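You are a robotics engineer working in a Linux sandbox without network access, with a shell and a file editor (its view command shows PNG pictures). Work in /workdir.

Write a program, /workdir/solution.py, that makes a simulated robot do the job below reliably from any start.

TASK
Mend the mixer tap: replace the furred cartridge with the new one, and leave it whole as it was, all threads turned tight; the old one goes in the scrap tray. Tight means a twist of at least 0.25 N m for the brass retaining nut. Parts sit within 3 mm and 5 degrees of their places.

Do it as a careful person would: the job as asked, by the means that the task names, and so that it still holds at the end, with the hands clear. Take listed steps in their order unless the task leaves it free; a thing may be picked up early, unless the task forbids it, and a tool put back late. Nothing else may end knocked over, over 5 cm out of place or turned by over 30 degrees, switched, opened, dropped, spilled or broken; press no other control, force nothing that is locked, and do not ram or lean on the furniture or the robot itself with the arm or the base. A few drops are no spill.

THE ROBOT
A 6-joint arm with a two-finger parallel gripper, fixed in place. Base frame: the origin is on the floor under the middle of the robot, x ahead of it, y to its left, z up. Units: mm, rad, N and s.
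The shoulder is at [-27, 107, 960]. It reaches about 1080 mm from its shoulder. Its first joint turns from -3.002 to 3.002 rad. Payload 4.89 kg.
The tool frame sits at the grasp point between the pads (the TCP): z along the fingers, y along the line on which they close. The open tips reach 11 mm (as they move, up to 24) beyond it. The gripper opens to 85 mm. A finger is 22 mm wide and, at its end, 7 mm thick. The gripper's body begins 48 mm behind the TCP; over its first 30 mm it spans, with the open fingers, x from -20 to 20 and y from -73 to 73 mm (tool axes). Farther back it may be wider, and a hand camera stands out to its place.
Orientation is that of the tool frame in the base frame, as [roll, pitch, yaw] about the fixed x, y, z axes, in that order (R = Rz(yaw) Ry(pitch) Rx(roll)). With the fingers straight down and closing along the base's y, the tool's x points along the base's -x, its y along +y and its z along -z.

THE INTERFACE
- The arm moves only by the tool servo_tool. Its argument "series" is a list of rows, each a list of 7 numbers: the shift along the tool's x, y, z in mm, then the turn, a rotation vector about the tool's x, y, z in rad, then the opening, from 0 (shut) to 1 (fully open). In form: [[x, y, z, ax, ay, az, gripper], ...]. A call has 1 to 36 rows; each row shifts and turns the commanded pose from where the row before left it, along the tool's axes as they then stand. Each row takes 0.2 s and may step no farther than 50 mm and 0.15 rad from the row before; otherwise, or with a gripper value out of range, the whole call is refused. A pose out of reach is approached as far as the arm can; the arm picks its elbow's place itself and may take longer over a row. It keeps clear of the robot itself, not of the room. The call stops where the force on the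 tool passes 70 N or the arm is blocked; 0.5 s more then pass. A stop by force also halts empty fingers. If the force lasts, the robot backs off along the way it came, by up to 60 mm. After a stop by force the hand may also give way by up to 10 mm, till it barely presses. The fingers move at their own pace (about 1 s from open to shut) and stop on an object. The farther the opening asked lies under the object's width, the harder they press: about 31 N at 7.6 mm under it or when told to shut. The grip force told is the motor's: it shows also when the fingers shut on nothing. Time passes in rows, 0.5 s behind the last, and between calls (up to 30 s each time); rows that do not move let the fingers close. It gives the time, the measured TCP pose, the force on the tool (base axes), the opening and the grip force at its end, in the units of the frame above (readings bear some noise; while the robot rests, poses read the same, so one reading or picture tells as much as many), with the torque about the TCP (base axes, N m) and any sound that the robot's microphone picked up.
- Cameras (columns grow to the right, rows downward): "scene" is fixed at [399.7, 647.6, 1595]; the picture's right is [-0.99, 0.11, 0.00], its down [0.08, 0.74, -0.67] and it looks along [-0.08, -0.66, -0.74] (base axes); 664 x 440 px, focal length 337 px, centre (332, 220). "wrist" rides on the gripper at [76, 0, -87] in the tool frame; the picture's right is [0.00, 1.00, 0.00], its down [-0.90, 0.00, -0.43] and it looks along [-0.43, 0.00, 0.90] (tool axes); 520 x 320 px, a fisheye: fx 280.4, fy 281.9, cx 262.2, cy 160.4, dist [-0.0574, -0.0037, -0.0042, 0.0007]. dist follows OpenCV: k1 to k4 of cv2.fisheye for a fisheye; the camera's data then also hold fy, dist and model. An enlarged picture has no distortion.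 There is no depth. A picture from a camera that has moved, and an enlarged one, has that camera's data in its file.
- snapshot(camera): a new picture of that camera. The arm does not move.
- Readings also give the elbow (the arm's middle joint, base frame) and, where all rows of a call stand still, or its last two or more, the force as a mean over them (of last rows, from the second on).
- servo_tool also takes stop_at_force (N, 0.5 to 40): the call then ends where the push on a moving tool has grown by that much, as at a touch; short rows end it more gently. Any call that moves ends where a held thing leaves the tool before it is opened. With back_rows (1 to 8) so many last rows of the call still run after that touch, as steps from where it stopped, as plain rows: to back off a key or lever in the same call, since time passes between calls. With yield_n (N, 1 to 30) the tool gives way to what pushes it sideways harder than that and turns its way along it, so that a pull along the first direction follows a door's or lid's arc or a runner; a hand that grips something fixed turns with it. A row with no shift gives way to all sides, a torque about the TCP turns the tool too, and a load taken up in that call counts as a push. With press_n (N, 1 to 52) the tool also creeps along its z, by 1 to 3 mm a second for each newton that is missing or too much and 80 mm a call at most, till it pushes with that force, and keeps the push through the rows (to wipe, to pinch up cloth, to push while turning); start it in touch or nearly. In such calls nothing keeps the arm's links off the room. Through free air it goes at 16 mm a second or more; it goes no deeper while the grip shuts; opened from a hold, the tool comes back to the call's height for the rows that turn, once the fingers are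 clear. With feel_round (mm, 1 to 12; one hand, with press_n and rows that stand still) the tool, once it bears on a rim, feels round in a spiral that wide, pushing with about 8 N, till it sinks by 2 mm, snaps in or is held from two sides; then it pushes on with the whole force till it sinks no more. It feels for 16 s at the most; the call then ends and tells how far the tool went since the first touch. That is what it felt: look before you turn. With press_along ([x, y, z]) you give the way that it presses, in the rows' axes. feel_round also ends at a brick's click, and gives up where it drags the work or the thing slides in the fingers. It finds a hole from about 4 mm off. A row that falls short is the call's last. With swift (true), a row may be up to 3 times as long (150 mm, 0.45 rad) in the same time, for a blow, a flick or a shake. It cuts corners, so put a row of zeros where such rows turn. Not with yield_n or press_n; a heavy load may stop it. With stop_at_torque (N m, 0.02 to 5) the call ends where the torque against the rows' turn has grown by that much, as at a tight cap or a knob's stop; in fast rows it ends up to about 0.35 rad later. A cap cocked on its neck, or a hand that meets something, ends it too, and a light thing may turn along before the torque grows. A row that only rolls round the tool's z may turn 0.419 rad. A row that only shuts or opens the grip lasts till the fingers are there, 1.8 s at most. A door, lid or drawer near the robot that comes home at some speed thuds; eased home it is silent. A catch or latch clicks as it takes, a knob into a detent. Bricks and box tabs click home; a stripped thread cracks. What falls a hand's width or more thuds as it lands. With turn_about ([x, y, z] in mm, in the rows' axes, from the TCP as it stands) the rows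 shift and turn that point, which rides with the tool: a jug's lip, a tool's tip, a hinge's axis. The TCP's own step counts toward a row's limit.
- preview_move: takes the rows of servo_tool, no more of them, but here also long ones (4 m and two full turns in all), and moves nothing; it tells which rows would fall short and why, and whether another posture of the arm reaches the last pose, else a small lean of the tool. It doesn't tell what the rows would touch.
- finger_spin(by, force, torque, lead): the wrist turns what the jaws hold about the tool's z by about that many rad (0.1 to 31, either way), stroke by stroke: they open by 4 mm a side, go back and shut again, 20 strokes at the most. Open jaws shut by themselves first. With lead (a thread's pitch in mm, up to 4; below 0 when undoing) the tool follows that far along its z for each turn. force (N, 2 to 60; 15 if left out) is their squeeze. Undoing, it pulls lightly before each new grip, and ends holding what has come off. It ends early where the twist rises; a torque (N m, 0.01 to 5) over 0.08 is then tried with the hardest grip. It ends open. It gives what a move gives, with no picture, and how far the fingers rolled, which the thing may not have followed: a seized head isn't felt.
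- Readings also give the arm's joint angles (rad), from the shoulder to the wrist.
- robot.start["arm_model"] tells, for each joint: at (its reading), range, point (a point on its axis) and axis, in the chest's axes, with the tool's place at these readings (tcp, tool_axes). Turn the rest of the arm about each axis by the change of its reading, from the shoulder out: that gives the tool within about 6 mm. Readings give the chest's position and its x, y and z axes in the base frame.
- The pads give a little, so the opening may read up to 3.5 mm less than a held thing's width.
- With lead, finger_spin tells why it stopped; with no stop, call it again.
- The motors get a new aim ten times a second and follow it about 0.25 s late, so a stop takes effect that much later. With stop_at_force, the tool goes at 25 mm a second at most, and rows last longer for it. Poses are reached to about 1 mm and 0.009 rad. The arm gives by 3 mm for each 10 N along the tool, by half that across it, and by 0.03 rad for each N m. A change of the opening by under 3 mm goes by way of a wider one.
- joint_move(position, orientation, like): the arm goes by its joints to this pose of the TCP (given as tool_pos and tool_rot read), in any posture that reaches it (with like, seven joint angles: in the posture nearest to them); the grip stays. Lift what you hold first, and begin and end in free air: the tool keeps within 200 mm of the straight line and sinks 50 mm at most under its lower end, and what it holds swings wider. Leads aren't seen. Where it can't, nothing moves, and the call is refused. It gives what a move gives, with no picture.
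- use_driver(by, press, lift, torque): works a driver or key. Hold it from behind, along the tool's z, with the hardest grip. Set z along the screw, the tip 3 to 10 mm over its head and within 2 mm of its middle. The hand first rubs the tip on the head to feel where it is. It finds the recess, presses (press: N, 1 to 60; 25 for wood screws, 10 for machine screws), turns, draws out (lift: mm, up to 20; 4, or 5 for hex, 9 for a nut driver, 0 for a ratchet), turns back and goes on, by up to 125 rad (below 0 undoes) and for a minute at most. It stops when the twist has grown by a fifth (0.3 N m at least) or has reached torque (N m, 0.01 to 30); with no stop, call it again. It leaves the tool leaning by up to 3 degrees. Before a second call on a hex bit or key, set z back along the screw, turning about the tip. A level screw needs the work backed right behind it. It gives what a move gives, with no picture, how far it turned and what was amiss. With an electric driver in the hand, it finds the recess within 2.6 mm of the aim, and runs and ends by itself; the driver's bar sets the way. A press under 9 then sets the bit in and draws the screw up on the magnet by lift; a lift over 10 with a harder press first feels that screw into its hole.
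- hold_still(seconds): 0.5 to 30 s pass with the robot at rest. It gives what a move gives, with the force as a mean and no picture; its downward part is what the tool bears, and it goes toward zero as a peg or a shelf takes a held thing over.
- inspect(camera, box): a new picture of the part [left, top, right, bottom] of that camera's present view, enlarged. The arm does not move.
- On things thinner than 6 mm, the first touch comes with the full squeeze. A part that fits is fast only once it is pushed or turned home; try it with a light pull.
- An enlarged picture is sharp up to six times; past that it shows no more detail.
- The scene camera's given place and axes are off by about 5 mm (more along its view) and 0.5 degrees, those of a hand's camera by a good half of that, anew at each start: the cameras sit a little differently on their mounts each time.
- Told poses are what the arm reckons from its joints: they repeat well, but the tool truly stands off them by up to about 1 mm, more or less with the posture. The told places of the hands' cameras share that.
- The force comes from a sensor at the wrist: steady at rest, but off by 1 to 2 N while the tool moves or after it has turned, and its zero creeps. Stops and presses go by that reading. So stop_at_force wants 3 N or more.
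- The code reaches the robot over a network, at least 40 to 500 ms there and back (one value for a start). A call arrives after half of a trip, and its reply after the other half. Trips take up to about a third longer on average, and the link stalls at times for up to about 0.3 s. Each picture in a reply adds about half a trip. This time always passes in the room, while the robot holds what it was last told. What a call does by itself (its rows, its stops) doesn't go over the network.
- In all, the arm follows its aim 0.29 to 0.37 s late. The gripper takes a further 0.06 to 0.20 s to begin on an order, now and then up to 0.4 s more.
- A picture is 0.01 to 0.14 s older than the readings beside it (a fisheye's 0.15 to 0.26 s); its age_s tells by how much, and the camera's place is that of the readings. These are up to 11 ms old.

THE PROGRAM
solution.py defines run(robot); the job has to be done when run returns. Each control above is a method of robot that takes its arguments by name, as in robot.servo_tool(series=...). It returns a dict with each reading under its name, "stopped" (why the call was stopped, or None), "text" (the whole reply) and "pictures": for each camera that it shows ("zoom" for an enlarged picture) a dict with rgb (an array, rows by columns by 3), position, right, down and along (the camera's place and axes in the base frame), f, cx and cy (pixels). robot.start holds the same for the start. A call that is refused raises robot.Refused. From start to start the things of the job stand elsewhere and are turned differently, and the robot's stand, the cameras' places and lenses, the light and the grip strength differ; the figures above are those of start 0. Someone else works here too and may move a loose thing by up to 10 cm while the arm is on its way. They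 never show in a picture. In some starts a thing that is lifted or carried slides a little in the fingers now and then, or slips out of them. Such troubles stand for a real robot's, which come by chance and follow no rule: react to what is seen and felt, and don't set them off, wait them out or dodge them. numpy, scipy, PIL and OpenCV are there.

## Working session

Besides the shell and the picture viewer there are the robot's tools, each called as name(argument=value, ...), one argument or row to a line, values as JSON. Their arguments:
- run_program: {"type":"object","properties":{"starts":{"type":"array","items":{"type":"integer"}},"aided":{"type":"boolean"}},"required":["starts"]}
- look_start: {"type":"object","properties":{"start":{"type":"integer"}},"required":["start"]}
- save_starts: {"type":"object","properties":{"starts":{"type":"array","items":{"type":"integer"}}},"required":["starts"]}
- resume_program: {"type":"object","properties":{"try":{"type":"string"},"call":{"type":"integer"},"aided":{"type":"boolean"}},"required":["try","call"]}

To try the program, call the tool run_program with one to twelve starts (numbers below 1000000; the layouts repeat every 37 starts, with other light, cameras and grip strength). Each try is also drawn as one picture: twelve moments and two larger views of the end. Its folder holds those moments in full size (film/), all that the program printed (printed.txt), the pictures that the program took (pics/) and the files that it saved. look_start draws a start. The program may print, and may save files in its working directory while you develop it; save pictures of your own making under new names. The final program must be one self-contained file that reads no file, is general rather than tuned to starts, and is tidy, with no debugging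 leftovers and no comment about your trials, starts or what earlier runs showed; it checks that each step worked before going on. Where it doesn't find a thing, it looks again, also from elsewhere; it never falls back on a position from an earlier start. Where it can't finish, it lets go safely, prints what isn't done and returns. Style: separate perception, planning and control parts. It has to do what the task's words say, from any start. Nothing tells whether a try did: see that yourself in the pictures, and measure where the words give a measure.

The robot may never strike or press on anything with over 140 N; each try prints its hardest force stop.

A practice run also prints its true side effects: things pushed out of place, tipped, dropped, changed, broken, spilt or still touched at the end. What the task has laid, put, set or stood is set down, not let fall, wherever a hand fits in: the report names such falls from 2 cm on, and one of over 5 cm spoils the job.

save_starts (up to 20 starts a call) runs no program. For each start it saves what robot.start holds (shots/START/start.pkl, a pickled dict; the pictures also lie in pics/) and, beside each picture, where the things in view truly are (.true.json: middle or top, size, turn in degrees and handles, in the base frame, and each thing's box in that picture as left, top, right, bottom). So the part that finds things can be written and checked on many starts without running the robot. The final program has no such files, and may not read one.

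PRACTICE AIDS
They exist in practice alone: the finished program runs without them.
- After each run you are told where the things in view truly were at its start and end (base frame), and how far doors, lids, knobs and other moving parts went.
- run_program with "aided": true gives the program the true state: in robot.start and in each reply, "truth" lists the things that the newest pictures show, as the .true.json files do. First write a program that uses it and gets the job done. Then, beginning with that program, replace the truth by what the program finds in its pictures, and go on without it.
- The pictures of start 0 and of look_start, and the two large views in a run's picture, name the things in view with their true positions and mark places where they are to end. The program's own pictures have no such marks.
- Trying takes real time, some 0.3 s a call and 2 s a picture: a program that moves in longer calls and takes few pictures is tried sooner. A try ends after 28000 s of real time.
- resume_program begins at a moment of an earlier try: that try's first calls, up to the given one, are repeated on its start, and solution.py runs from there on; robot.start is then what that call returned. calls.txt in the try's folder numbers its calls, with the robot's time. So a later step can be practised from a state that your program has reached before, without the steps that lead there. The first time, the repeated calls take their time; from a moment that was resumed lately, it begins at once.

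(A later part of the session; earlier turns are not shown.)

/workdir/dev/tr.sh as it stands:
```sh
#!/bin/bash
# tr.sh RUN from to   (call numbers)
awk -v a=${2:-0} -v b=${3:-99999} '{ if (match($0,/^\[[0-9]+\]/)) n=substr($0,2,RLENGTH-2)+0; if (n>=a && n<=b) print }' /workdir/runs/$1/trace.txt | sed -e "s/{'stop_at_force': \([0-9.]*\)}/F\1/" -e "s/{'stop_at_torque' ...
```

```bash
cd /workdir/dev; cat src/50_control.py
```

```text
# ======================================================================================================
# Control
# ======================================================================================================

class Arm:
    """Moves, grips and pictures. `pose` is what the arm measures, `aim` the best guess at its commanded pose."""

    def __init__(self, robot):
        self.robot = robot
        self.mount, self.cast = np.eye(4), 0.0
        self.opening = FULL_OPENING
        self.holding = None   # the width of what the fingers should be holding
        self.sounds = ''
        self.blocks = 0
        self._read(robot.start)
        self.first_pose = self.aim = self.pose

    def _read(self, reply):
        self.pose = shift(*reply['tool_pos'])
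        self.pose[:3, :3] = Rotation.from_euler('xyz', reply['tool_rot']).as_matrix()
        self.width = reply['width']
        self.force = np.array(reply['ft_force'])
        self.twist = reply['torque'][2]
        self.sounds += str(reply.get('heard') or '')

    def send(self, steps, still=0, **options):
        """Run these steps; tells whether one of the asked-for stops ended them."""
        rows = [[*map(float, step), self.opening / FULL_OPENING] for step in [*steps, *np.zeros((still, 6))]]
        for step in steps:
            self.aim = self.aim @ shift(*step[:3]) @ turn(*step[3:])
        for first in range(0, len(rows), 36):
            try:
                reply = self.robot.servo_tool(series=rows[first:first + 36], **options)
            except self.robot.Refused as refusal:
                raise Setback(f'a move was refused ({refusal})') from refusal
            self._read(reply)
            stopped = reply['stopped'] or ''
            if stopped:
                self.aim = self.pose
            lost = 'left the tool' in stopped
            if self.holding and (lost or self.width < self.holding - 8):
                self.holding = None
                raise Setback('the part has slipped from the fingers')
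            if stopped and options and not lost:
                return True
            if stopped and steps:
                raise Blocked(f'the arm was held up ({stopped})')
            if 'out of reach' in reply['text']:
                raise Setback('a pose was out of reach')
        return False

    def follow(self, poses, step=40, **options):
        self.aim = blend(self.aim, self.pose, 0.4) if self.near(self.aim, 1.8, 0.02) else self.pose
        steps = []
        for start, end in zip([self.aim, *poses], poses):
            change = inverse(start) @ end
            spin = rotation_vector(change)
            count = int(max(length(place(change)) / step, length(spin) / 0.149)) + 1
            steps += [np.r_[apply(turn(*-spin * n / count), place(change)), spin] / count for n in range(count)]
        way_back = [self.pose, *poses]
        try:
            return self.send(steps, **options)
        except Blocked:
            self.back_off(way_back)
            raise

    def back_off(self, way):
        """Go back a little along a way on which the arm was held up; it is not to lean on anything again and again."""
        def remoteness(pose):
            change = inverse(self.pose) @ pose
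            return length(place(change)) + 200 * length(rotation_vector(change))

        earlier = way[max(0, int(np.argmin([remoteness(pose) for pose in way])) - 2)]
        change = inverse(self.pose) @ blend(self.pose, earlier, 50 / max(50, remoteness(earlier)))
        self.send([np.r_[place(change), rotation_vector(change)] / 3] * 3)
        self.blocks += 1
        if self.blocks > 2:
            raise Trouble('something keeps blocking the arm')

    def move(self, goal, step=40, **options):
        return self.follow([goal], step, **options)

    def near(self, goal, distance, angle):
        error = inverse(self.pose) @ goal
        return length(place(error)) < distance and length(rotation_vector(error)) < angle

    def settle(self, goal):
        """Take out what is left of the arm's error."""
        for _ in range(3):
            if not self.near(goal, 0.6, 0.007):
                self.move(goal, 5, still=1)

    def feel(self, goal, force=5, step=4):
        """Move gently toward the goal; tells whether something was touched on the way."""
        return self.move(goal, step, stop_at_force=force)

    def advance(self, distance):
        self.send([(0, 0, distance, 0, 0, 0)], still=2)

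    def roll(self, angle, advance=0.0, step=0.35, **options):
        """Turn about the tool's axis, clockwise as seen from the wrist."""
        count = int(abs(angle) / step) + 1
        return self.send([(0, 0, advance / count, 0, 0, angle / count)] * count, still=1, **options)

    def press(self, force, wiggle):
        rolls = np.diff(wiggle * np.sin(np.linspace(0, 2 * np.pi, 25))) if wiggle else ()
        self.send([(0, 0, 0, 0, 0, roll) for roll in rolls], still=4 if wiggle else 16, press_n=force)

    def open(self, opening=FULL_OPENING):
        self.holding = None
        self.opening = min(opening, FULL_OPENING)
        self.send([], still=1)

    def grip(self, width):
        self.opening = width - 15
        self.send([], still=1)
        if not -4 < self.width - width < 3:
            raise Setback(f'the fingers closed to {self.width:.0f} mm on a part of {width:.0f} mm')
        self.holding = width

    def correct_height(self, views, error):
        """Allow for the hand camera being higher by this much than it was taken to be in these views."""
        self.mount = shift(*error * views[-1].told[2, :3]) @ self.mount
        for view in views:
            view.mount = self.mount

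    def view(self, picture):
        hand = Mesh(*[block(*spans) for spans in hand_boxes(self.width + 1)])
        return View(picture, self.mount, [(hand, self.pose)], self.cast)

    def snapshot(self):
        return self.view(self.robot.snapshot(camera='wrist')['pictures']['wrist'])

    def close_up(self, point, radius):
        """An enlarged picture of what lies within a radius of the point."""
        lens = View(self.robot.start['pictures']['wrist'], self.mount)
        lens.told = self.pose @ inverse(self.first_pose) @ lens.told
        half = int(np.clip(radius * lens.pixels_per_mm(point), 44, lens.size.min() / 2))
        corner = np.clip(np.round(lens.project(point)) - half, 0, lens.size - 2 * half)
        reply = self.robot.inspect(camera='wrist', box=[int(edge) for edge in (*corner, *corner + 2 * half)])
        return self.view(reply['pictures']['zoom'])


class Handler:
    """Carries parts about, and keeps the world up to date as it does."""

    def __init__(self, arm, world, planner):
        self.arm, self.world, self.planner = arm, world, planner

    def travel(self, goal):
        arm = self.arm
        step = 20 if self.world.held else 35
        for leg in self.planner.routes(arm.pose, goal, max(arm.width, arm.opening), step):
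            if not arm.near(leg[0], 3, 0.03):
                arm.move(leg[0], step)
            arm.follow(leg[1:], step + 10, still=1)
        if not arm.near(goal, 2, 0.02):
            arm.move(goal, step, still=1)

    def rise(self, height):
        """Go straight up to this height over the board, or as far toward it as the arm reaches."""
        climb = min(self.world.level + height - self.arm.pose[2, 3], self.planner.posture(self.arm.pose).headroom)
        if climb > 2:
            self.arm.move(shift(z=climb) @ self.arm.pose, 20)

    def close_on(self, pose, grasp):
        """Bring the fingers round a part in this pose and shut them."""
        tool = pose @ grasp.in_part
        self.arm.opening = grasp.opening
        self.travel(drawn_back(tool))
        if self.arm.feel(drawn_back(tool, 1), step=5):
            raise Setback('the fingers met something on their way to a part')
        self.arm.settle(tool)
        self.arm.grip(grasp.width)

    def take_over(self, part, in_hand):
        self.world.forget(part)
        self.world.held, self.world.in_hand = part, in_hand

    def pick(self, part, grasp):
        pose = self.world.loose[part]
        try:
            self.close_on(pose, grasp)
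        except Setback:
            self.world.misses.append(pose @ grasp.in_part)
            raise
        self.world.misses = []
        self.take_over(part, inverse(self.arm.pose) @ pose)
        lift = min(part.entry + 10, self.planner.posture(self.arm.pose).headroom)
        self.arm.move(shift(z=lift) @ self.arm.pose, 5)

    def let_go(self, opening):
        """Open the fingers and draw them back; a part that was held is taken to be where it was let go."""
        arm, world = self.arm, self.world
        if world.held:
            world.loose[world.held] = arm.pose @ world.in_hand
            world.held = world.in_hand = None
        arm.open(opening)
        for distance in (55, 35, 15):
            if self.planner.posture(drawn_back(arm.pose, distance)).possible:
                arm.move(drawn_back(arm.pose, distance), 15)
                break

    def set_down(self, pose, opening, leeway=9):
        """Lower the held part into this pose until the surface bears it; gives up if that comes far too soon."""
        arm, world = self.arm, self.world
        part, tool = world.held, pose @ inverse(world.in_hand)
        self.travel(shift(z=50) @ tool)
        touched = arm.feel(shift(z=5) @ tool, step=5) or arm.feel(shift(z=-12) @ tool, force=4, step=1.5)
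        if not touched or arm.pose[2, 3] > tool[2, 3] + leeway:
            world.bumps.append(at_height(levelled(pose), world.level))
            arm.move(shift(z=50) @ tool, 15)
            return False
        self.let_go(opening)
        world.loose[part] = pose
        return True

    def touch_board(self, point):
        """The height of the board's face, felt with the shut fingertips."""
        tool = moved_to(self.world.tap @ FINGERS_DOWN, point + fingertips(0) * UP)
        self.arm.opening = 0.0
        self.travel(shift(z=40) @ tool)
        if self.arm.feel(shift(z=14) @ tool, step=5) or not self.arm.feel(shift(z=-14) @ tool, force=4, step=1):
            raise Setback('the board was not felt where it was seen')
        level = self.arm.pose[2, 3] - fingertips(0)
        self.arm.move(shift(z=CRUISE + 15) @ tool)
        self.arm.opening = FULL_OPENING
        return level


class Fitter:
    """The work at the tap: pulling off, pushing on, unscrewing and tightening."""

    STROKE = 240 * DEG
    TIGHT = 0.42          # N m: well over the 0.25 asked for, well under what turns the tap on the board
    WIND_UP = 14 * DEG    # the nut turns this much between bearing on its seat and being tight
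    FEELING = ([(x, y, 0) for y in (0, 0.9, -0.9) for x in (0, 0.9, -0.9)]
               + [(1.8, 0, 0), (-1.8, 0, 0), (0, 1.8, 0), (0, -1.8, 0), (0, 0, 3), (0, 0, -3)])

    def __init__(self, arm, world, planner, handler):
        self.arm, self.world, self.planner, self.handler = arm, world, planner, handler

    def clear_height(self, part):
        """How far over its seat a part is clear of the tap."""
        top = DOME.seat if part in (OLD, NEW) else OLD.seat + OLD.mesh.corners[:, 2].max()
        return top + 16 + part.sag - part.seat

    def target(self, part):
        """The pose in which a part is offered to the tap. The lever meets the spindle's play halfway."""
        twist = self.WIND_UP if part is NUT else 0.0
        if part is LEVER:
            twist = wrap(heading(self.world.fitted[NEW]), NEW.period) / 2
        return self.world.seat(part) @ turn(z=twist)

    def take_off(self, part):
        arm = self.arm
        sits = self.world.fitted[part]
        pose = self.world.tap @ moved_to(turn(z=wrap(heading(sits), part.period)), place(sits))
        grasp = usual_grasp(part)
        if part is NUT:
            self.unscrew(pose, grasp)
        else:
            self.handler.close_on(pose, grasp)
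        self.handler.take_over(part, inverse(grasp.in_part))
        arm.move(drawn_back(arm.pose, 8), 2)
        clear = at_height(arm.pose, (self.world.seat(part) @ grasp.in_part)[2, 3] + self.clear_height(part))
        arm.move(self.planner.lowered(clear), 6)

    def stroke_start(self, pose, grasp, way):
        """The nut's pose, by whichever of its flats leaves the wrist a whole stroke to turn (1 is clockwise)."""
        def off_centre(option):
            return abs(self.planner.posture(option @ grasp.in_part).roll + way * self.STROKE / 2)

        return min(spun(pose, 2 * np.pi, NUT.period), key=off_centre)

    def turn_nut(self, angle, step, limit):
        """Turn the gripped nut along its thread; tells whether the twist rose to the limit."""
        return self.arm.roll(angle, THREAD_PITCH * angle / (2 * np.pi), step, stop_at_torque=limit)

    def wind_back(self, first, opening, rise=0.0):
        """Open the fingers and roll back to where the stroke began, at the height that the nut has reached."""
        arm = self.arm
        arm.open(opening)
        goal = at_height(first, first[2, 3] + rise)
        arm.roll(self.planner.posture(goal).roll - self.planner.posture(arm.pose).roll, arm.pose[2, 3] - goal[2, 3])
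        arm.settle(goal)
        arm.grip(NUT.width)

    def unscrew(self, pose, grasp):
        arm = self.arm
        pose = self.stroke_start(pose, grasp, -1)
        self.handler.close_on(pose, grasp)
        lead = THREAD_PITCH * self.STROKE / (2 * np.pi)
        left = THREAD_PITCH * THREAD_TURNS - (pose[2, 3] - self.world.seat(NUT)[2, 3])
        for stroke in range(1, 10):
            arm.advance(-1)
            if self.turn_nut(-self.STROKE / 2, 0.2, 0.7) or self.turn_nut(-self.STROKE / 2, 0.25, 0.7):
                raise Setback('the nut does not turn')
            if stroke * lead > left - 1:
                height = arm.pose[2, 3]
                arm.advance(-2.5)
                if arm.pose[2, 3] > height + 1.5:
                    return
                arm.advance(2.5)
            self.wind_back(pose @ grasp.in_part, grasp.opening, min(stroke * lead, left))
        raise Setback('the nut does not come off')

    def insert(self, part, home):
        """Feel for the way into the close fit: wherever the part catches, lift it and try a little aside."""
        arm = self.arm
        if arm.feel(shift(z=part.entry + 5) @ home):
            raise Setback(f'the {part.name} met something over the tap')
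        for x, y, twist in self.FEELING:
            trial = home @ shift(x, y) @ turn(z=twist * DEG)
            arm.settle(shift(z=part.entry + 3.5) @ trial)
            arm.feel(shift(z=-3) @ trial, force=4.5, step=0.8)
            if arm.pose[2, 3] < home[2, 3] + 0.7 * part.entry:
                return
            arm.advance(-3)
        raise Setback(f'the {part.name} does not find its way in')

    def push_on(self, part):
        """Lower the held part onto its seat and press it home; the nut goes only as far as its thread."""
        arm = self.arm
        home = self.planner.fitting_pose(part, self.world.in_hand, self.target(part))
        arm.sounds = ''
        self.insert(part, home)
        for force, wiggle in ((part.press, 0.0), (1.4 * part.press, 4 * DEG)):
            arm.press(force, wiggle)
            if part is NUT or 'snap' in arm.sounds or arm.pose[2, 3] < home[2, 3] + (1 if part.snaps else 2):
                return
        raise Setback(f'the {part.name} does not go home')

    def screw_on(self, pose):
        """Run the nut, which lies on the start of its thread in this pose, down to its seat, and tighten it."""
        arm, grasp = self.arm, usual_grasp(NUT)
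        pose = self.stroke_start(pose, grasp, 1)
        first = pose @ grasp.in_part
        self.handler.close_on(pose, grasp)
        free_run, turned = THREAD_TURNS * 2 * np.pi - 25 * DEG, 0.0
        for _ in range(9):
            arm.advance(1.2)
            end = turned + self.STROKE
            while turned < end - 0.01:
                brisk = turned < free_run - 0.01
                angle = min(end - turned, min(free_run - turned, self.STROKE / 2) if brisk else 1.0)
                if self.turn_nut(angle, *((0.15, 0.3) if brisk else (0.03, 0.18))):
                    return self.tighten(grasp)
                turned += angle
            self.wind_back(first, grasp.opening, -THREAD_PITCH * min(turned / (2 * np.pi), THREAD_TURNS))
        raise Setback('the nut does not catch its thread')

    def tighten(self, grasp):
        """Twist on in small steps, measuring against what the wrist reads with the fingers open."""
        arm = self.arm
        arm.open(grasp.opening)
        flats = np.round(self.planner.posture(arm.pose).roll / NUT.period)
        arm.roll(-flats * NUT.period - 2 * DEG)
        arm.settle(self.world.seat(NUT) @ turn(z=heading(arm.pose) - heading(self.world.tap)) @ grasp.in_part)
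        slack = arm.twist
        arm.grip(NUT.width)
        for _ in range(25):
            arm.roll(0.025)
            if arm.twist - slack > self.TIGHT:
                return arm.twist - slack
        raise Setback('the nut does not get tight')


class Lookout:
    """Takes the camera to where things can be seen, and enters what it finds in the world."""

    def __init__(self, arm, world, planner, handler):
        self.arm, self.world, self.planner, self.handler = arm, world, planner, handler
        self.first_overview = []

    def look_from(self, tool):
        self.arm.opening = FULL_OPENING
        self.handler.travel(tool)

    def glide(self, goal):
        """Move high over the table, before anything is known about what stands on it."""
        self.arm.follow(self.planner.between(self.arm.pose, goal, 35)[1:], 45, still=1)
        return self.arm.snapshot()

    def find_tap(self):
        """Find the board and the tap on it, looking round from the height at which the arm starts."""
        arm, world = self.arm, self.world
        pictures = arm.robot.start['pictures']
        views = [View(pictures['scene']), arm.view(pictures['wrist'])]
        height = arm.pose[2, 3]
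        for bearing in (None, 0.0, -1.2, 1.2):
            if bearing is not None:
                views.append(self.glide(shift(480, 0, height) @ turn(z=np.pi + bearing) @ FINGERS_DOWN))
            board = find_board(views, np.arange(600, 901, 20))
            for pose in self.planner.overview_poses(at_height(board, height - 380))[:1]:
                views.append(self.glide(pose))
            board = find_board(views[-1:] * 2 + views, board[2, 3] + np.arange(-60, 61, 10))
            view = arm.close_up(apply(board, (20, 0, 100)), 150)
            fit = fit_tap([view], world.tap_mesh(), board, 50, (0, 4, -4), range(-24, 25, 8), UPRIGHT)
            if fit.quality > 0.45:
                world.board = world.tap = levelled(fit.pose)
                arm.cast = colour_cast(views[-1], world.board)
                return
        raise Trouble('the tap is nowhere to be seen')

    def calibrate(self):
        """Learn how the hand camera sits from the lever's dots, and its height by touching the board."""
        arm, world = self.arm, self.world
        lever, sightings = world.seat(LEVER), []
        for ahead, aside, height, roll in ((130, 50, 320, 0), (130, -50, 320, 0), (40, 0, 275, 0),
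                                           (0, 0, 240, -1.9), (0, 0, 240, 0), (0, 0, 240, 1.9)):
            tool = lever @ shift(ahead, aside, height - LEVER.seat) @ turn(z=roll) @ FINGERS_DOWN
            self.look_from(self.planner.lowered(tool))
            view = arm.close_up(apply(lever, (6, 0, 33)), 45)
            dots = find_dots(view, lever, 15)
            if dots is not None:
                sightings.append((view, dots))
                arm.mount, lever, misfits = solve_mount(sightings, world.seat(LEVER))
        if len(sightings) < 5 or np.sort(misfits)[4] > 0.7:
            raise Setback('the dots on the lever were not seen well')
        world.board = world.tap = lever @ shift(z=-LEVER.seat)
        spot = next(self.planner.parkings(DOME, np.eye(4), usual_grasp(DOME)), None)
        if spot is None:
            raise Setback('the board has no free place within reach')
        error = self.handler.touch_board(place(spot)) - world.level
        arm.correct_height(self.first_overview, error)
        world.board = world.tap = shift(z=error) @ world.tap

    def overview(self):
        views = []
        for pose in self.planner.overview_poses(self.world.board):
            self.look_from(pose)
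            views.append(self.arm.snapshot())
        return views

    def survey(self, views):
        """Enter the leaflet and the tray as these views show them."""
        world = self.world
        tap = [(world.tap_mesh(), world.tap)]
        world.leaflet = find_leaflet(views, world.board, tap)
        world.tray = find_tray(views, world.level, tap)

    def check_tray(self):
        """Look at the tray from where the hand is, and from farther off if it is not seen."""
        world = self.world
        for pose in [None, *self.planner.overview_poses(world.board)]:
            if pose is not None:
                self.handler.travel(pose)
            load = [(world.held.mesh, self.arm.pose @ world.in_hand)] if world.held else []
            tray = find_tray([self.arm.snapshot()], world.level, [(world.tap_mesh(), world.tap)] + load)
            if tray is not None:
                world.tray = tray
                return
        raise Setback('the scrap tray is not to be seen')

    def measure_tap(self, part):
        """Measure where the tap stands, whether or not this part is on it; gives the view that was used."""
        world = self.world
        screens = [(part.mesh, world.seat(part))]
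        mesh = world.tap_mesh(without=part)
        for _ in range(2):
            self.look_from(self.planner.lowered(world.tap @ shift(z=235) @ FINGERS_DOWN))
            view = self.arm.close_up(apply(world.tap, (8, 0, 140)), 62)
            fit = fit_tap([view], mesh, world.tap, 8, screens=screens)
            if fit.quality < GOOD_FIT:
                fit = fit_tap([view], mesh, world.tap, 35, range(-24, 25, 3), screens=screens)
            if fit.quality > 0.45 and fit.weakest > 0.35:
                self.arm.correct_height([view], np.clip(world.level - fit.pose[2, 3], -1, 1))
                world.tap = at_height(levelled(fit.pose @ shift(z=DOME.seat)), world.level)
                return view
            fit = fit_tap(self.overview(), mesh, world.tap, 120, range(-40, 41, 4), screens=screens)
            if fit.quality > 0.35:
                world.tap = levelled(at_height(fit.pose, world.level))
        raise Setback('the tap is not seen clearly')

    def check_tap(self, part):
        """How the part sits on the tap: its pose in the tap's frame, or None."""
        world = self.world
        view = self.measure_tap(part)
        fit = fit_on_tap(view, part, world.seat(part), [(world.tap_mesh(without=part), world.tap)])
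        pose = fit.pose if convincing(part, fit) else self.examine_top(part)
        return None if pose is None else inverse(world.tap) @ pose

    def look_at(self, point, radius, apart_from=None):
        tool = self.planner.viewpoint(point, heading(self.world.tap), apart_from)
        if tool is None:
            return None
        self.look_from(tool)
        return self.arm.close_up(point, radius)

    def examine(self, part, point, guesses, reach, believed=None):
        """Look for a part round a point; gives its pose, or None."""
        world = self.world
        screens = world.meshes(without=part)
        view = self.look_at(point, part.mesh.radius + 40)
        if view is None:
            return None
        if believed is not None and lean(believed) < 3 * DEG:
            fit = fit_standing(view, part, believed, screens)
            if convincing(part, fit):
                return world.grounded(part, fit.pose, view.eye)
        fits = search([view], part.mesh, guesses, reach, screens=screens, keep=8)
        rough = best_of(view, part, fits, screens)
        if rough.quality < 0.25:
            return None
        middle = apply(rough.pose, part.mesh.middle)
        second = self.look_at(middle, part.mesh.radius + 25, apart_from=view.eye)
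        views = [view, second] if second else [view]
        fit = fit_anyhow(views, part, fits[:5], screens)
        apart = world.things(without=part).gap(as_balls(apply(fit.pose, [part.mesh.middle]))) > 0
        if fit.quality > 0.53 and fit.weakest > 0.4 and (apart or reach < 20):
            return world.grounded(part, fit.pose, np.mean([view.eye for view in views], axis=0))
        return None

    def examine_top(self, part):
        seat = self.world.seat(part)
        return self.examine(part, apply(seat, (0, 0, 25)), ways_to_perch(part, seat), 12)

    def examine_surface(self, part, point, believed=None):
        return self.examine(part, point + UP * part.mesh.middle[2], ways_to_lie(part, point), 50, believed)

    def leads(self, part, last):
        """Points at which a part may lie: where it last was, what stands out in an overview, then all round."""
        world = self.world
        if last is not None:
            yield last
        for fresh in (False, True) if last is None else (True,):
            views = self.overview() if fresh else self.first_overview
            masks = [tinted(view.log, part.tint) for view in views] if part is NEW else [
                changed(view, earlier, world.level) for view, earlier in zip(views, self.first_overview)]
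            known = [(mesh, pose) for mesh, pose in world.meshes() if mesh not in (BODY_MESH, TRAY_MESH)]
            masks = [mask & ~silhouettes(view, [*view.screens, *known, (TAP_TOP, world.tap)])
                     for view, mask in zip(views, masks)]
            points = patches(views, masks, world.level + 12)
            yield from itertools.islice((p for p in points if world.on_bench(p)), 5)
        for x, y in itertools.product((160, 40, -110), (-240, -120, 0, 120, 240)):
            yield apply(world.board, (x, y, 0))

    def locate(self, part):
        """Find a part that is loose, wherever it has got to; it may also have dropped into its place on the tap."""
        world = self.world
        believed = world.loose.pop(part, None)
        last = None if believed is None else apply(believed, part.mesh.middle)
        pose = None
        if last is not None and length((last - place(world.tap))[:2]) < 60 and last[2] > world.level + part.seat:
            pose = self.examine_top(part)
            if pose is None:
                pose = self.examine_surface(part, apply(world.tap @ SPOUT, (55, 0, 7)))
        leads = self.leads(part, last)
        while pose is None:
            point = next(leads, None)
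            if point is None:
                raise Trouble(f'the {part.name} is nowhere to be seen')
            pose = self.examine_surface(part, world.surface_under(point), believed)
            believed = None
        world.enter(part, pose)
```

```bash
cd /workdir/dev; cat src/00_head.py; sed -n 1,128p src/25_parts.py; cat tq.sh; cat drops.py
```

```text
"""Replace the cartridge of a mixer tap.

The lever, limiter ring, dome, retaining nut and furred cartridge come off in turn; the old cartridge
goes into the scrap tray, and the tap is built up again round the new one.

The file has five parts: geometry, shapes, perception, planning and control, with the job at the end.
Units are mm, rad, N and N m. A pose is a 4 x 4 matrix. A part's frame has its origin in the middle of
its foot, z along its axis and x toward the spout when it is fitted; the tap's frame lies on the board.
"""
import contextlib
import functools
import itertools
from dataclasses import dataclass

import cv2
import numpy as np
from scipy.optimize import least_squares
from scipy.spatial.transform import Rotation


class Setback(Exception):
    """Something went wrong, and the step can be tried again."""


class Blocked(Setback):
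    """The arm has met something on its way."""


class Trouble(Exception):
    """The job cannot be finished."""


def box(xs, ys, zs, pose=np.eye(4), rounding=0.0):
    """A solid: its pose, its half sizes, and a radius by which it is widened all round its z axis."""
    bounds = np.array([xs, ys, zs], float)
    return pose @ shift(*bounds.mean(1)), np.ptp(bounds, axis=1) / 2, rounding


def drum(radius, zs):
    return box((0, 0), (0, 0), zs, rounding=radius)


@dataclass(frozen=True, eq=False)
class Part:
    name: str
    mesh: Mesh
    solids: list
    tint: str        # its telling colour, if it has one
    period: float    # the turn about its axis after which it looks the same
    width: float     # across the sides that the fingers hold
    band: tuple      # from where to where those sides run, over its foot
    tips: float      # the fingertips' height over its foot in the usual grip
    seat: float      # its foot's height over the board when it is fitted
    entry: float     # how far over the seat the close fit begins
    press: float     # the push that sends it home
    snaps: bool      # whether it is heard to go home
    rights: float    # it rocks back onto its foot from this lean
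    falls: tuple     # how it can lie other than on its foot

    @property
    def sag(self):
        """The extra clearance that allows for the part sliding down to the fingertips."""
        return max(0.0, self.band[1] - self.tips - 8)


ON_SIDE, ON_HEAD = turn(x=np.pi / 2), turn(x=np.pi)
HANDLE = shift(z=26.5) @ turn(y=-9 * DEG)
SPOUT = shift(z=65) @ turn(y=-10 * DEG)

LEVER = Part(
    'lever',
    Mesh([loop(0, 26), loop(4.7, 26, 4, np.pi / 4), loop(4.7, 11, 4, np.pi / 4)]
         + lathe((21, 11), (21, 0), (24.5, 0), (24.5, 27), (23.9, 29), (22.7, 31), (21, 33), (0, 33)),
         bar(22, 75.4, 9.8, 2.8, 2, HANDLE)),
    [drum(24.5, (0, 33)), box((22, 78), (-10, 10), (-4, 3), HANDLE)],
    tint='', period=2 * np.pi, width=49, band=(0, 26), tips=2.5, seat=153, entry=14, press=17, snaps=True,
    rights=30 * DEG,
    falls=(turn(y=11 * DEG) @ ON_SIDE, turn(y=11 * DEG) @ inverse(ON_SIDE), turn(y=-5 * DEG) @ ON_HEAD))
RING = Part(
    'limiter ring',
    Mesh(lathe((9.15, 11), (9.15, 0), (15.8, 0), (15.8, 11), (9.15, 11), (9.15, 10.9))),
    [drum(16, (0, 11))],
    tint='red', period=15 * DEG, width=32, band=(0, 11), tips=2.2, seat=152, entry=8, press=6, snaps=False,
    rights=45 * DEG, falls=(ON_SIDE,))
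DOME = Part(
    'dome',
    Mesh(lathe((18.4, 26), (18.5, 25.7), (23, 21), (25, 15), (25, 0), (27.1, 0), (27.1, 17.3), (26.35, 20.5),
               (24.75, 23.7), (18.4, 26), (18.4, 25.9))),
    [drum(27, (0, 23)), drum(22, (23, 26))],
    tint='', period=0.1 * DEG, width=54, band=(0, 17), tips=3.5, seat=126, entry=19, press=14, snaps=True,
    rights=35 * DEG, falls=(ON_SIDE, turn(x=110 * DEG), ON_HEAD))
NUT = Part(
    'retaining nut',
    Mesh(lathe((12.5, 17.4), (12.5, 12.4), (18.3, 12.4), (18.3, 0))
         + [loop(21.05, 0, 6), loop(21.05, 16.6, 6), loop(20.25, 17.4, 6)] + lathe((12.5, 17.4), (12.5, 17.3))),
    [drum(23, (0, 17.4))],
    tint='brass', period=60 * DEG, width=42, band=(0, 17), tips=2.6, seat=127.6, entry=13, press=4, snaps=False,
    rights=40 * DEG, falls=(ON_SIDE, ON_HEAD))
CARTRIDGE = dict(
    mesh=Mesh(lathe((0, 0), (17.5, 0), (17.5, 42), (12, 42), (12, 54), (9, 54), (9, 62), (0, 62)),
              block((-4.5, 4.5), (-4.5, 4.5), (62, 80)),
              *[block((-2, 2), mark, (42, 42.1))[1:] for mark in ((12.5, 17), (-17, -12.5))]),
    solids=[drum(17.5, (0, 42)), drum(12, (42, 62)), drum(6.5, (62, 80))],
    period=np.pi, width=35, band=(0, 42), tips=31, seat=98, entry=28, press=10, snaps=False,
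    rights=0.0, falls=(ON_SIDE, ON_SIDE @ turn(z=np.pi / 4)))
OLD = Part('furred cartridge', tint='', **CARTRIDGE)
NEW = Part('new cartridge', tint='blue', **CARTRIDGE)

LEVER_DOTS = {'red': (6, -4, 33.5), 'blue': (6, 4, 33.5)}
RING_TEETH = 24
THREAD_PITCH = 1.5
THREAD_TURNS = 3

PLATE = (-55, 85), (-60, 60), (0, 14)
BODY_MESH = Mesh(lathe((0, 14), (31, 14), (31, 21), (27, 21), (27, 126), (21.45, 126), (21.45, 126.1), (19, 126.1),
                       (17.9, 125), (17.9, 98), (0, 98)),
                 block(*PLATE), bar(26, 102.5, 14.9, 6.7, 2.3, SPOUT))
BODY_SOLIDS = [box(*PLATE), drum(31, (14, 21)), drum(27, (21, 126)), box((20, 108), (-16, 16), (-16, 8), SPOUT)]
TAP_TOP = Mesh(lathe((27, 30), (27, 126), (27, 188)), block((22, 78), (-11, 11), (178, 196)))
TAP_HEIGHT = 188

BOARD = (-75, 125), (-260, 260), (-9, 0)
BENCH = (-600, 245), (-668, 668), (-500, -9)   # in the board's frame; it fills an alcove
WALLS = [box(xs, ys, (-500, 1500)) for xs, ys in (((-900, -600), (-900, 900)),
                                                   ((-900, 1200), (668, 1200)), ((-900, 1200), (-1200, -668)))]

TRAY_FLOOR = 4
TRAY_BOTTOM = (-55, 55), (-45, 45), (0, TRAY_FLOOR)
TRAY_MESH = Mesh([rounded_outline(*row) for row in (
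    (0, 0, 0, 0), (54, 44, 11, 0), (55, 45, 11, 29.5), (52.5, 42.5, 8.5, 29.5), (50, 40, 8.5, TRAY_FLOOR),
    (0, 0, 0, TRAY_FLOOR))])
TRAY_SOLIDS = ([box(*TRAY_BOTTOM)]
               + [box((51 * side, 56 * side), (-46, 46), (0, 30)) for side in (1, -1)]
               + [box((-56, 56), (41 * side, 46 * side), (0, 30)) for side in (1, -1)])

LEAFLET = (-60, 0), (-215, 215), (0, 285), turn(y=-19 * DEG)
LEAFLET_MESH = Mesh(block(*LEAFLET))

FULL_OPENING = 85.0


def fingertips(opening):
    """How far the fingertips reach beyond the TCP."""
    return float(np.interp(opening, (0, 30, 45, 60, 72, 85), (24, 23, 21.5, 19, 15.5, 11)))


def hand_boxes(opening):
    """The fingers, their links and the palm, as ranges along the tool's axes."""
    tip, inner = fingertips(opening), opening / 2
    finger = (((-11, 11), (inner, inner + 7), (tip - 6, tip)),
              ((-11, 11), (inner, inner + 14), (tip - 38, tip - 6)),
              ((-15, 15), (inner, inner + 30), (tip - 56, tip - 38)),
              ((-20, 20), (0.75 * inner, 62 + 0.14 * opening), (-90, tip - 56)))
    return ([(xs, sorted(side * y for y in ys), zs) for side in (1, -1) for xs, ys, zs in finger]
            + [((-20, 20), (-30, 30), (-90, -48))])


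HAND_FITTINGS = [((62, 99), (-15, 15), (-119, -83)), ((-56, 62), (-20, 20), (-121, -85))]


#!/bin/bash
W=${W:-165} ./tr.sh "$@" | grep -v "look_from/travel\|attempt/recover\|let_go/open\|recover/let_go\|overview/snap\|Fit(\[0. 0. 0.\]" | sed -e 's/ t=[0-9.]*//' -e 's/ Tz=[-0-9.]*//' -e 's/ j6=[-0-9.]*//' -e 's/ [0-9.]*s$//' -e 's/look_at\/close_up inspect/look/'


# practice only: lets go of carried parts now and then
SALT = 3; RATE = 1 / 45
Job.ATTEMPTS = 8
_RNG = [None]
def _getattr(s, name):
    def call(**kw):
        job = _J[0]
        if _RNG[0] is None: _RNG[0] = np.random.default_rng([SALT, int(abs(s.start['tool_pos'][0]) * 10), int(abs(s.start['tool_pos'][1]) * 10)])
        if name == 'servo_tool' and job.world.held and job.arm.holding and list(kw) == ['series']:
            rows = [list(r) for r in kw['series']]
            hit = [i for i, r in enumerate(rows) if length(np.array(r[:3])) > 4 and _RNG[0].random() < RATE]
            if hit and s.__dict__.setdefault('_n', {}).get(job.world.held.name, 0) < 2:
                s._n[job.world.held.name] = s._n.get(job.world.held.name, 0) + 1
                k = hit[0]; rows = (rows + [[0] * 6 + rows[-1][6:]] * 3)[:k + 4]
                rows = rows[:k + 1] + [r[:6] + [min(1, (job.arm.holding + 10) / 85)] for r in rows[k + 1:]]
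                d = s._r.servo_tool(series=rows); d['stopped'] = 'DROP: the held thing left the tool'
                s._log(name, dict(series=rows), d)
                print('DROP', len(_LOG) - 1, job.world.held.name, apply(inverse(job.world.board), d['tool_pos']).round()); return d
        d = getattr(s._r, name)(**kw); s._log(name, kw, d); return d
    return call
_Proxy.__getattr__ = _getattr
```

```bash
cd /workdir/dev; W=190 ./tq.sh 021_start33 225 310 | cut -c1-190
```

```text
[226] look
 * fit_standing retaining nut -> Fit([743.3 274.5 748.1] b[ 85.2 101.1 0. ] h59.5 l0.0 q=0.88/0.85 seen=462)
 * examine retaining nut -> [743.3 274.5 748.1] b[ 85.2 101.1 0. ] h59.5 l0.0
 * fitting_grasp retaining nut -> Grasp([ 0. 0. 24.4] z[0.0 -0.0 -1.0] y[0.0 -1.0 0.0] 58)
[227] close_on/travel n9 p=[742.6 274.4 857.7] F=[-3.3 1.0 1.6] w=58.5 
[228] close_on/travel n2 p=[742.5 274.5 827.4] F=[-3.2 1.4 1.6] w=58.5 
[229] close_on/feel n11 F5 p=[742.7 274.6 773.6] F=[0.4 -0.5 0.6] w=58.5 
[230] close_on/settle n2 p=[742.6 274.6 772.8] F=[0.2 -0.7 0.2] w=58.5 
[231] close_on/settle n2 p=[743.7 274.2 772.7] F=[-0.3 -0.6 -0.1] w=58.5 
[232] close_on/grip n1 p=[743.7 274.2 772.8] F=[-0.1 -1.1 0.0] w=42.1 
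[233] bring/pick n5 p=[743.7 274.4 795.4] F=[-0.3 -0.4 -1.1] w=42.1 
[234] bring/travel n9 p=[744.5 274.4 965.6] F=[0.2 -0.4 -1.5] w=42.1 
[235] bring/travel n8 p=[828.6 374.1 973.4] F=[1.6 -1.2 -2.1] w=42.1 
[236] bring/close_up inspect
 TRUE brass retaining nut [830.0 373.0 958.0] -76.0 0 [950.0 967.0]
 * fit_held retaining nut -> Fit([828.9 373.7 948.8] b[ -0.3 1.8 200.7] h13.7 l0.2 q=0.87/0.83 seen=467)
[237] insert/feel n14 F5 p=[828.0 375.9 918.5] F=[0.6 0.4 0.1] w=42.1 
[238] insert/settle n2 p=[828.0 375.8 917.4] F=[0.5 0.3 0.1] w=42.1 
[239] insert/settle n2 p=[827.3 375.8 917.0] F=[0.3 0.0 0.1] w=42.1 
[240] insert/settle n2 p=[827.3 375.8 917.0] F=[0.6 -0.1 0.1] w=42.1 
[241] insert/feel n25 F4.5 p=[827.4 375.8 910.1] F=[-0.3 -0.4 0.2] w=42.1 STOP10
[242] insert/advance n3 p=[826.7 375.7 913.6] F=[0.0 0.3 -0.8] w=42.1 
[243] insert/settle n2 p=[825.5 375.2 916.5] F=[0.1 0.3 -1.1] w=42.1 
[244] insert/settle n2 p=[825.7 375.2 917.1] F=[-0.1 0.6 -1.1] w=42.1 
[245] insert/feel n25 F4.5 p=[827.4 375.6 912.0] F=[2.9 -0.3 -0.8] w=42.1 STOP9
[246] insert/advance n3 p=[825.7 375.5 915.6] F=[1.1 0.6 -0.8] w=42.1 
[247] insert/settle n2 p=[826.3 376.0 916.8] F=[1.0 -0.3 -0.1] w=42.1 
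[248] insert/settle n2 p=[827.2 375.7 916.4] F=[0.4 0.3 -0.5] w=42.1 
[249] insert/settle n2 p=[827.1 375.7 916.5] F=[0.6 -0.1 -0.4] w=42.1 
[250] insert/feel n25 F4.5 p=[827.5 375.7 910.3] F=[-0.6 -0.7 0.5] w=42.1 STOP10
[251] insert/advance n3 p=[827.6 375.6 913.2] F=[-0.7 -0.4 -0.3] w=42.1 
[252] insert/settle n2 p=[825.9 376.4 916.9] F=[0.3 -0.9 -0.8] w=42.1 
[253] insert/settle n2 p=[826.3 377.4 916.9] F=[-0.1 -0.5 -0.7] w=42.1 
[254] insert/settle n2 p=[826.5 376.3 916.5] F=[0.1 0.1 -0.2] w=42.1 
[255] insert/feel n25 F4.5 p=[826.8 376.1 910.3] F=[2.0 -0.8 0.1] w=42.1 STOP9
[256] insert/advance n3 p=[826.6 375.9 914.1] F=[-0.2 -0.4 -0.9] w=42.1 
[257] insert/settle n2 p=[825.5 376.6 916.6] F=[-0.2 -0.7 -0.9] w=42.1 
[258] insert/feel n25 F4.5 p=[826.2 376.2 910.4] F=[0.6 -0.2 0.7] w=42.1 STOP10
[259] insert/advance n3 p=[825.1 376.6 913.4] F=[0.3 -0.1 -0.7] w=42.1 
[260] insert/settle n2 p=[826.5 377.2 917.6] F=[-0.1 0.2 -0.6] w=42.1 
[261] insert/settle n2 p=[827.5 376.6 917.2] F=[-0.7 -0.3 0.1] w=42.1 
[262] insert/feel n25 F4.5 p=[826.9 376.5 910.6] F=[1.1 -0.4 0.3] w=42.1 STOP9
[263] insert/advance n3 p=[827.3 377.5 913.5] F=[0.1 -0.7 -1.0] w=42.1 
[264] insert/settle n2 p=[827.5 375.2 916.8] F=[0.5 0.0 -0.7] w=42.1 
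[265] insert/settle n2 p=[827.5 375.3 916.9] F=[0.5 0.2 -0.8] w=42.1 
[266] insert/settle n2 p=[827.0 374.6 916.6] F=[0.2 1.3 -0.8] w=42.1 
[267] insert/feel n25 F4.5 p=[827.1 375.7 912.3] F=[-0.2 0.1 -0.5] w=42.1 STOP8
[268] insert/advance n3 p=[826.8 374.7 915.6] F=[0.1 0.0 -1.0] w=42.1 
[269] insert/settle n2 p=[826.1 374.4 916.6] F=[1.3 0.4 -0.3] w=42.1 
[270] insert/feel n25 F4.5 p=[826.6 374.8 911.1] F=[-0.5 0.4 -4.1] w=42.1 STOP8
[271] insert/advance n3 p=[826.2 373.9 915.9] F=[-0.6 0.2 -0.9] w=42.1 
[272] insert/settle n2 p=[827.7 375.5 917.1] F=[-1.0 0.1 -0.5] w=42.1 
[273] insert/feel n25 F4.5 p=[827.2 375.0 911.4] F=[-1.6 -1.0 0.3] w=42.1 STOP9
[274] insert/advance n3 p=[827.2 374.8 914.3] F=[0.8 0.2 -0.3] w=42.1 
[275] insert/settle n2 p=[825.5 375.5 917.0] F=[1.1 -1.0 -0.6] w=42.1 
[276] insert/feel n25 F4.5 p=[825.9 375.2 911.4] F=[0.9 0.0 -0.4] w=42.1 STOP8
[277] insert/advance n3 p=[825.7 375.5 914.7] F=[0.1 0.2 -1.0] w=42.1 
[278] insert/settle n2 p=[827.6 376.1 916.5] F=[-2.6 -1.2 0.2] w=42.1 
[279] insert/settle n2 p=[827.7 376.1 916.5] F=[-2.6 -1.2 -0.3] w=42.1 
[280] insert/settle n2 p=[827.9 376.2 916.8] F=[-3.7 -1.5 -1.0] w=42.1 
[281] insert/feel n25 F4.5 p=[827.9 376.0 911.4] F=[-0.9 -0.5 -0.5] w=42.1 STOP9
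[282] insert/advance n3 p=[829.0 376.5 914.3] F=[-0.1 0.0 -0.6] w=42.1 
[283] insert/settle n2 p=[827.2 377.7 916.3] F=[0.4 -1.3 -0.5] w=42.1 
[284] insert/settle n2 p=[827.2 377.8 916.3] F=[0.8 -1.3 -0.4] w=42.1 
[285] insert/settle n2 p=[826.7 377.7 917.2] F=[2.1 -1.4 -0.7] w=42.1 
[286] insert/feel n25 F4.5 p=[827.2 376.7 911.4] F=[4.3 -1.4 0.6] w=42.1 STOP8
[287] insert/advance n3 p=[826.4 378.0 914.3] F=[0.8 -0.2 -0.6] w=42.1 
[288] insert/settle n2 p=[826.4 374.9 917.0] F=[0.5 0.9 -0.8] w=42.1 
[289] insert/settle n2 p=[826.3 374.8 917.4] F=[1.7 2.9 0.3] w=42.1 
[290] insert/settle n2 p=[826.7 374.5 916.7] F=[0.0 2.8 0.3] w=42.1 
[291] insert/feel n25 F4.5 p=[827.1 375.8 912.3] F=[1.3 3.5 -0.4] w=42.1 STOP8
[292] insert/advance n3 p=[827.3 373.7 915.2] F=[-0.5 1.6 0.0] w=42.1 
[293] insert/settle n2 p=[826.4 375.5 916.6] F=[-0.1 -0.1 -0.9] w=42.1 
[294] insert/settle n2 p=[826.4 375.6 916.6] F=[-0.2 0.0 -0.6] w=42.1 
[295] insert/settle n2 p=[826.4 375.7 917.4] F=[0.2 0.0 -0.4] w=42.1 
[296] insert/feel n25 F4.5 p=[827.3 375.3 912.3] F=[-1.3 0.4 -0.6] w=42.1 STOP8
[297] insert/advance n3 p=[827.1 375.4 915.3] F=[-0.3 0.4 -0.9] w=42.1 
[298] insert/settle n2 p=[826.6 376.3 917.0] F=[-0.6 0.5 -0.5] w=42.1 
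[299] insert/settle n2 p=[826.5 376.4 916.8] F=[-0.5 0.7 -0.5] w=42.1 
[300] insert/settle n2 p=[826.5 376.4 916.8] F=[-0.7 0.7 -0.4] w=42.1 
[301] insert/feel n25 F4.5 p=[826.7 376.1 912.4] F=[0.5 -0.6 -0.3] w=42.1 STOP7
[302] insert/advance n3 p=[826.9 375.9 915.6] F=[0.2 -0.2 -0.5] w=42.1 
>>> Setback (fit the retaining nut): the retaining nut does not find its way in.
[304] recover/rise n3 p=[826.8 375.9 960.6] F=[-0.4 -0.6 -1.0] w=42.1 
[305] set_down/travel n1 p=[826.7 376.1 972.8] F=[0.1 -0.2 -0.8] w=42.1 
[306] set_down/travel n7 p=[752.7 270.6 972.5] F=[0.8 -0.5 -0.4] w=52.3 thud DROP: the held thing left the tool 
>>> DROP 306 retaining nut [ 76. 105. 224.]
[310] look
 TRUE new cartridge [828.0 375.0 887.0] 92.0 0 [847.0 927.0]
 TRUE heat limiter ring [756.0 575.0 754.0] -90.0 0 [749.0 760.0]
 TRUE brass retaining nut [788.0 277.0 758.0] -55.0 0 [749.0 766.0]
 TRUE mixer tap body [804.0 375.0 812.0] -90.0 0 [749.0 875.0]
```

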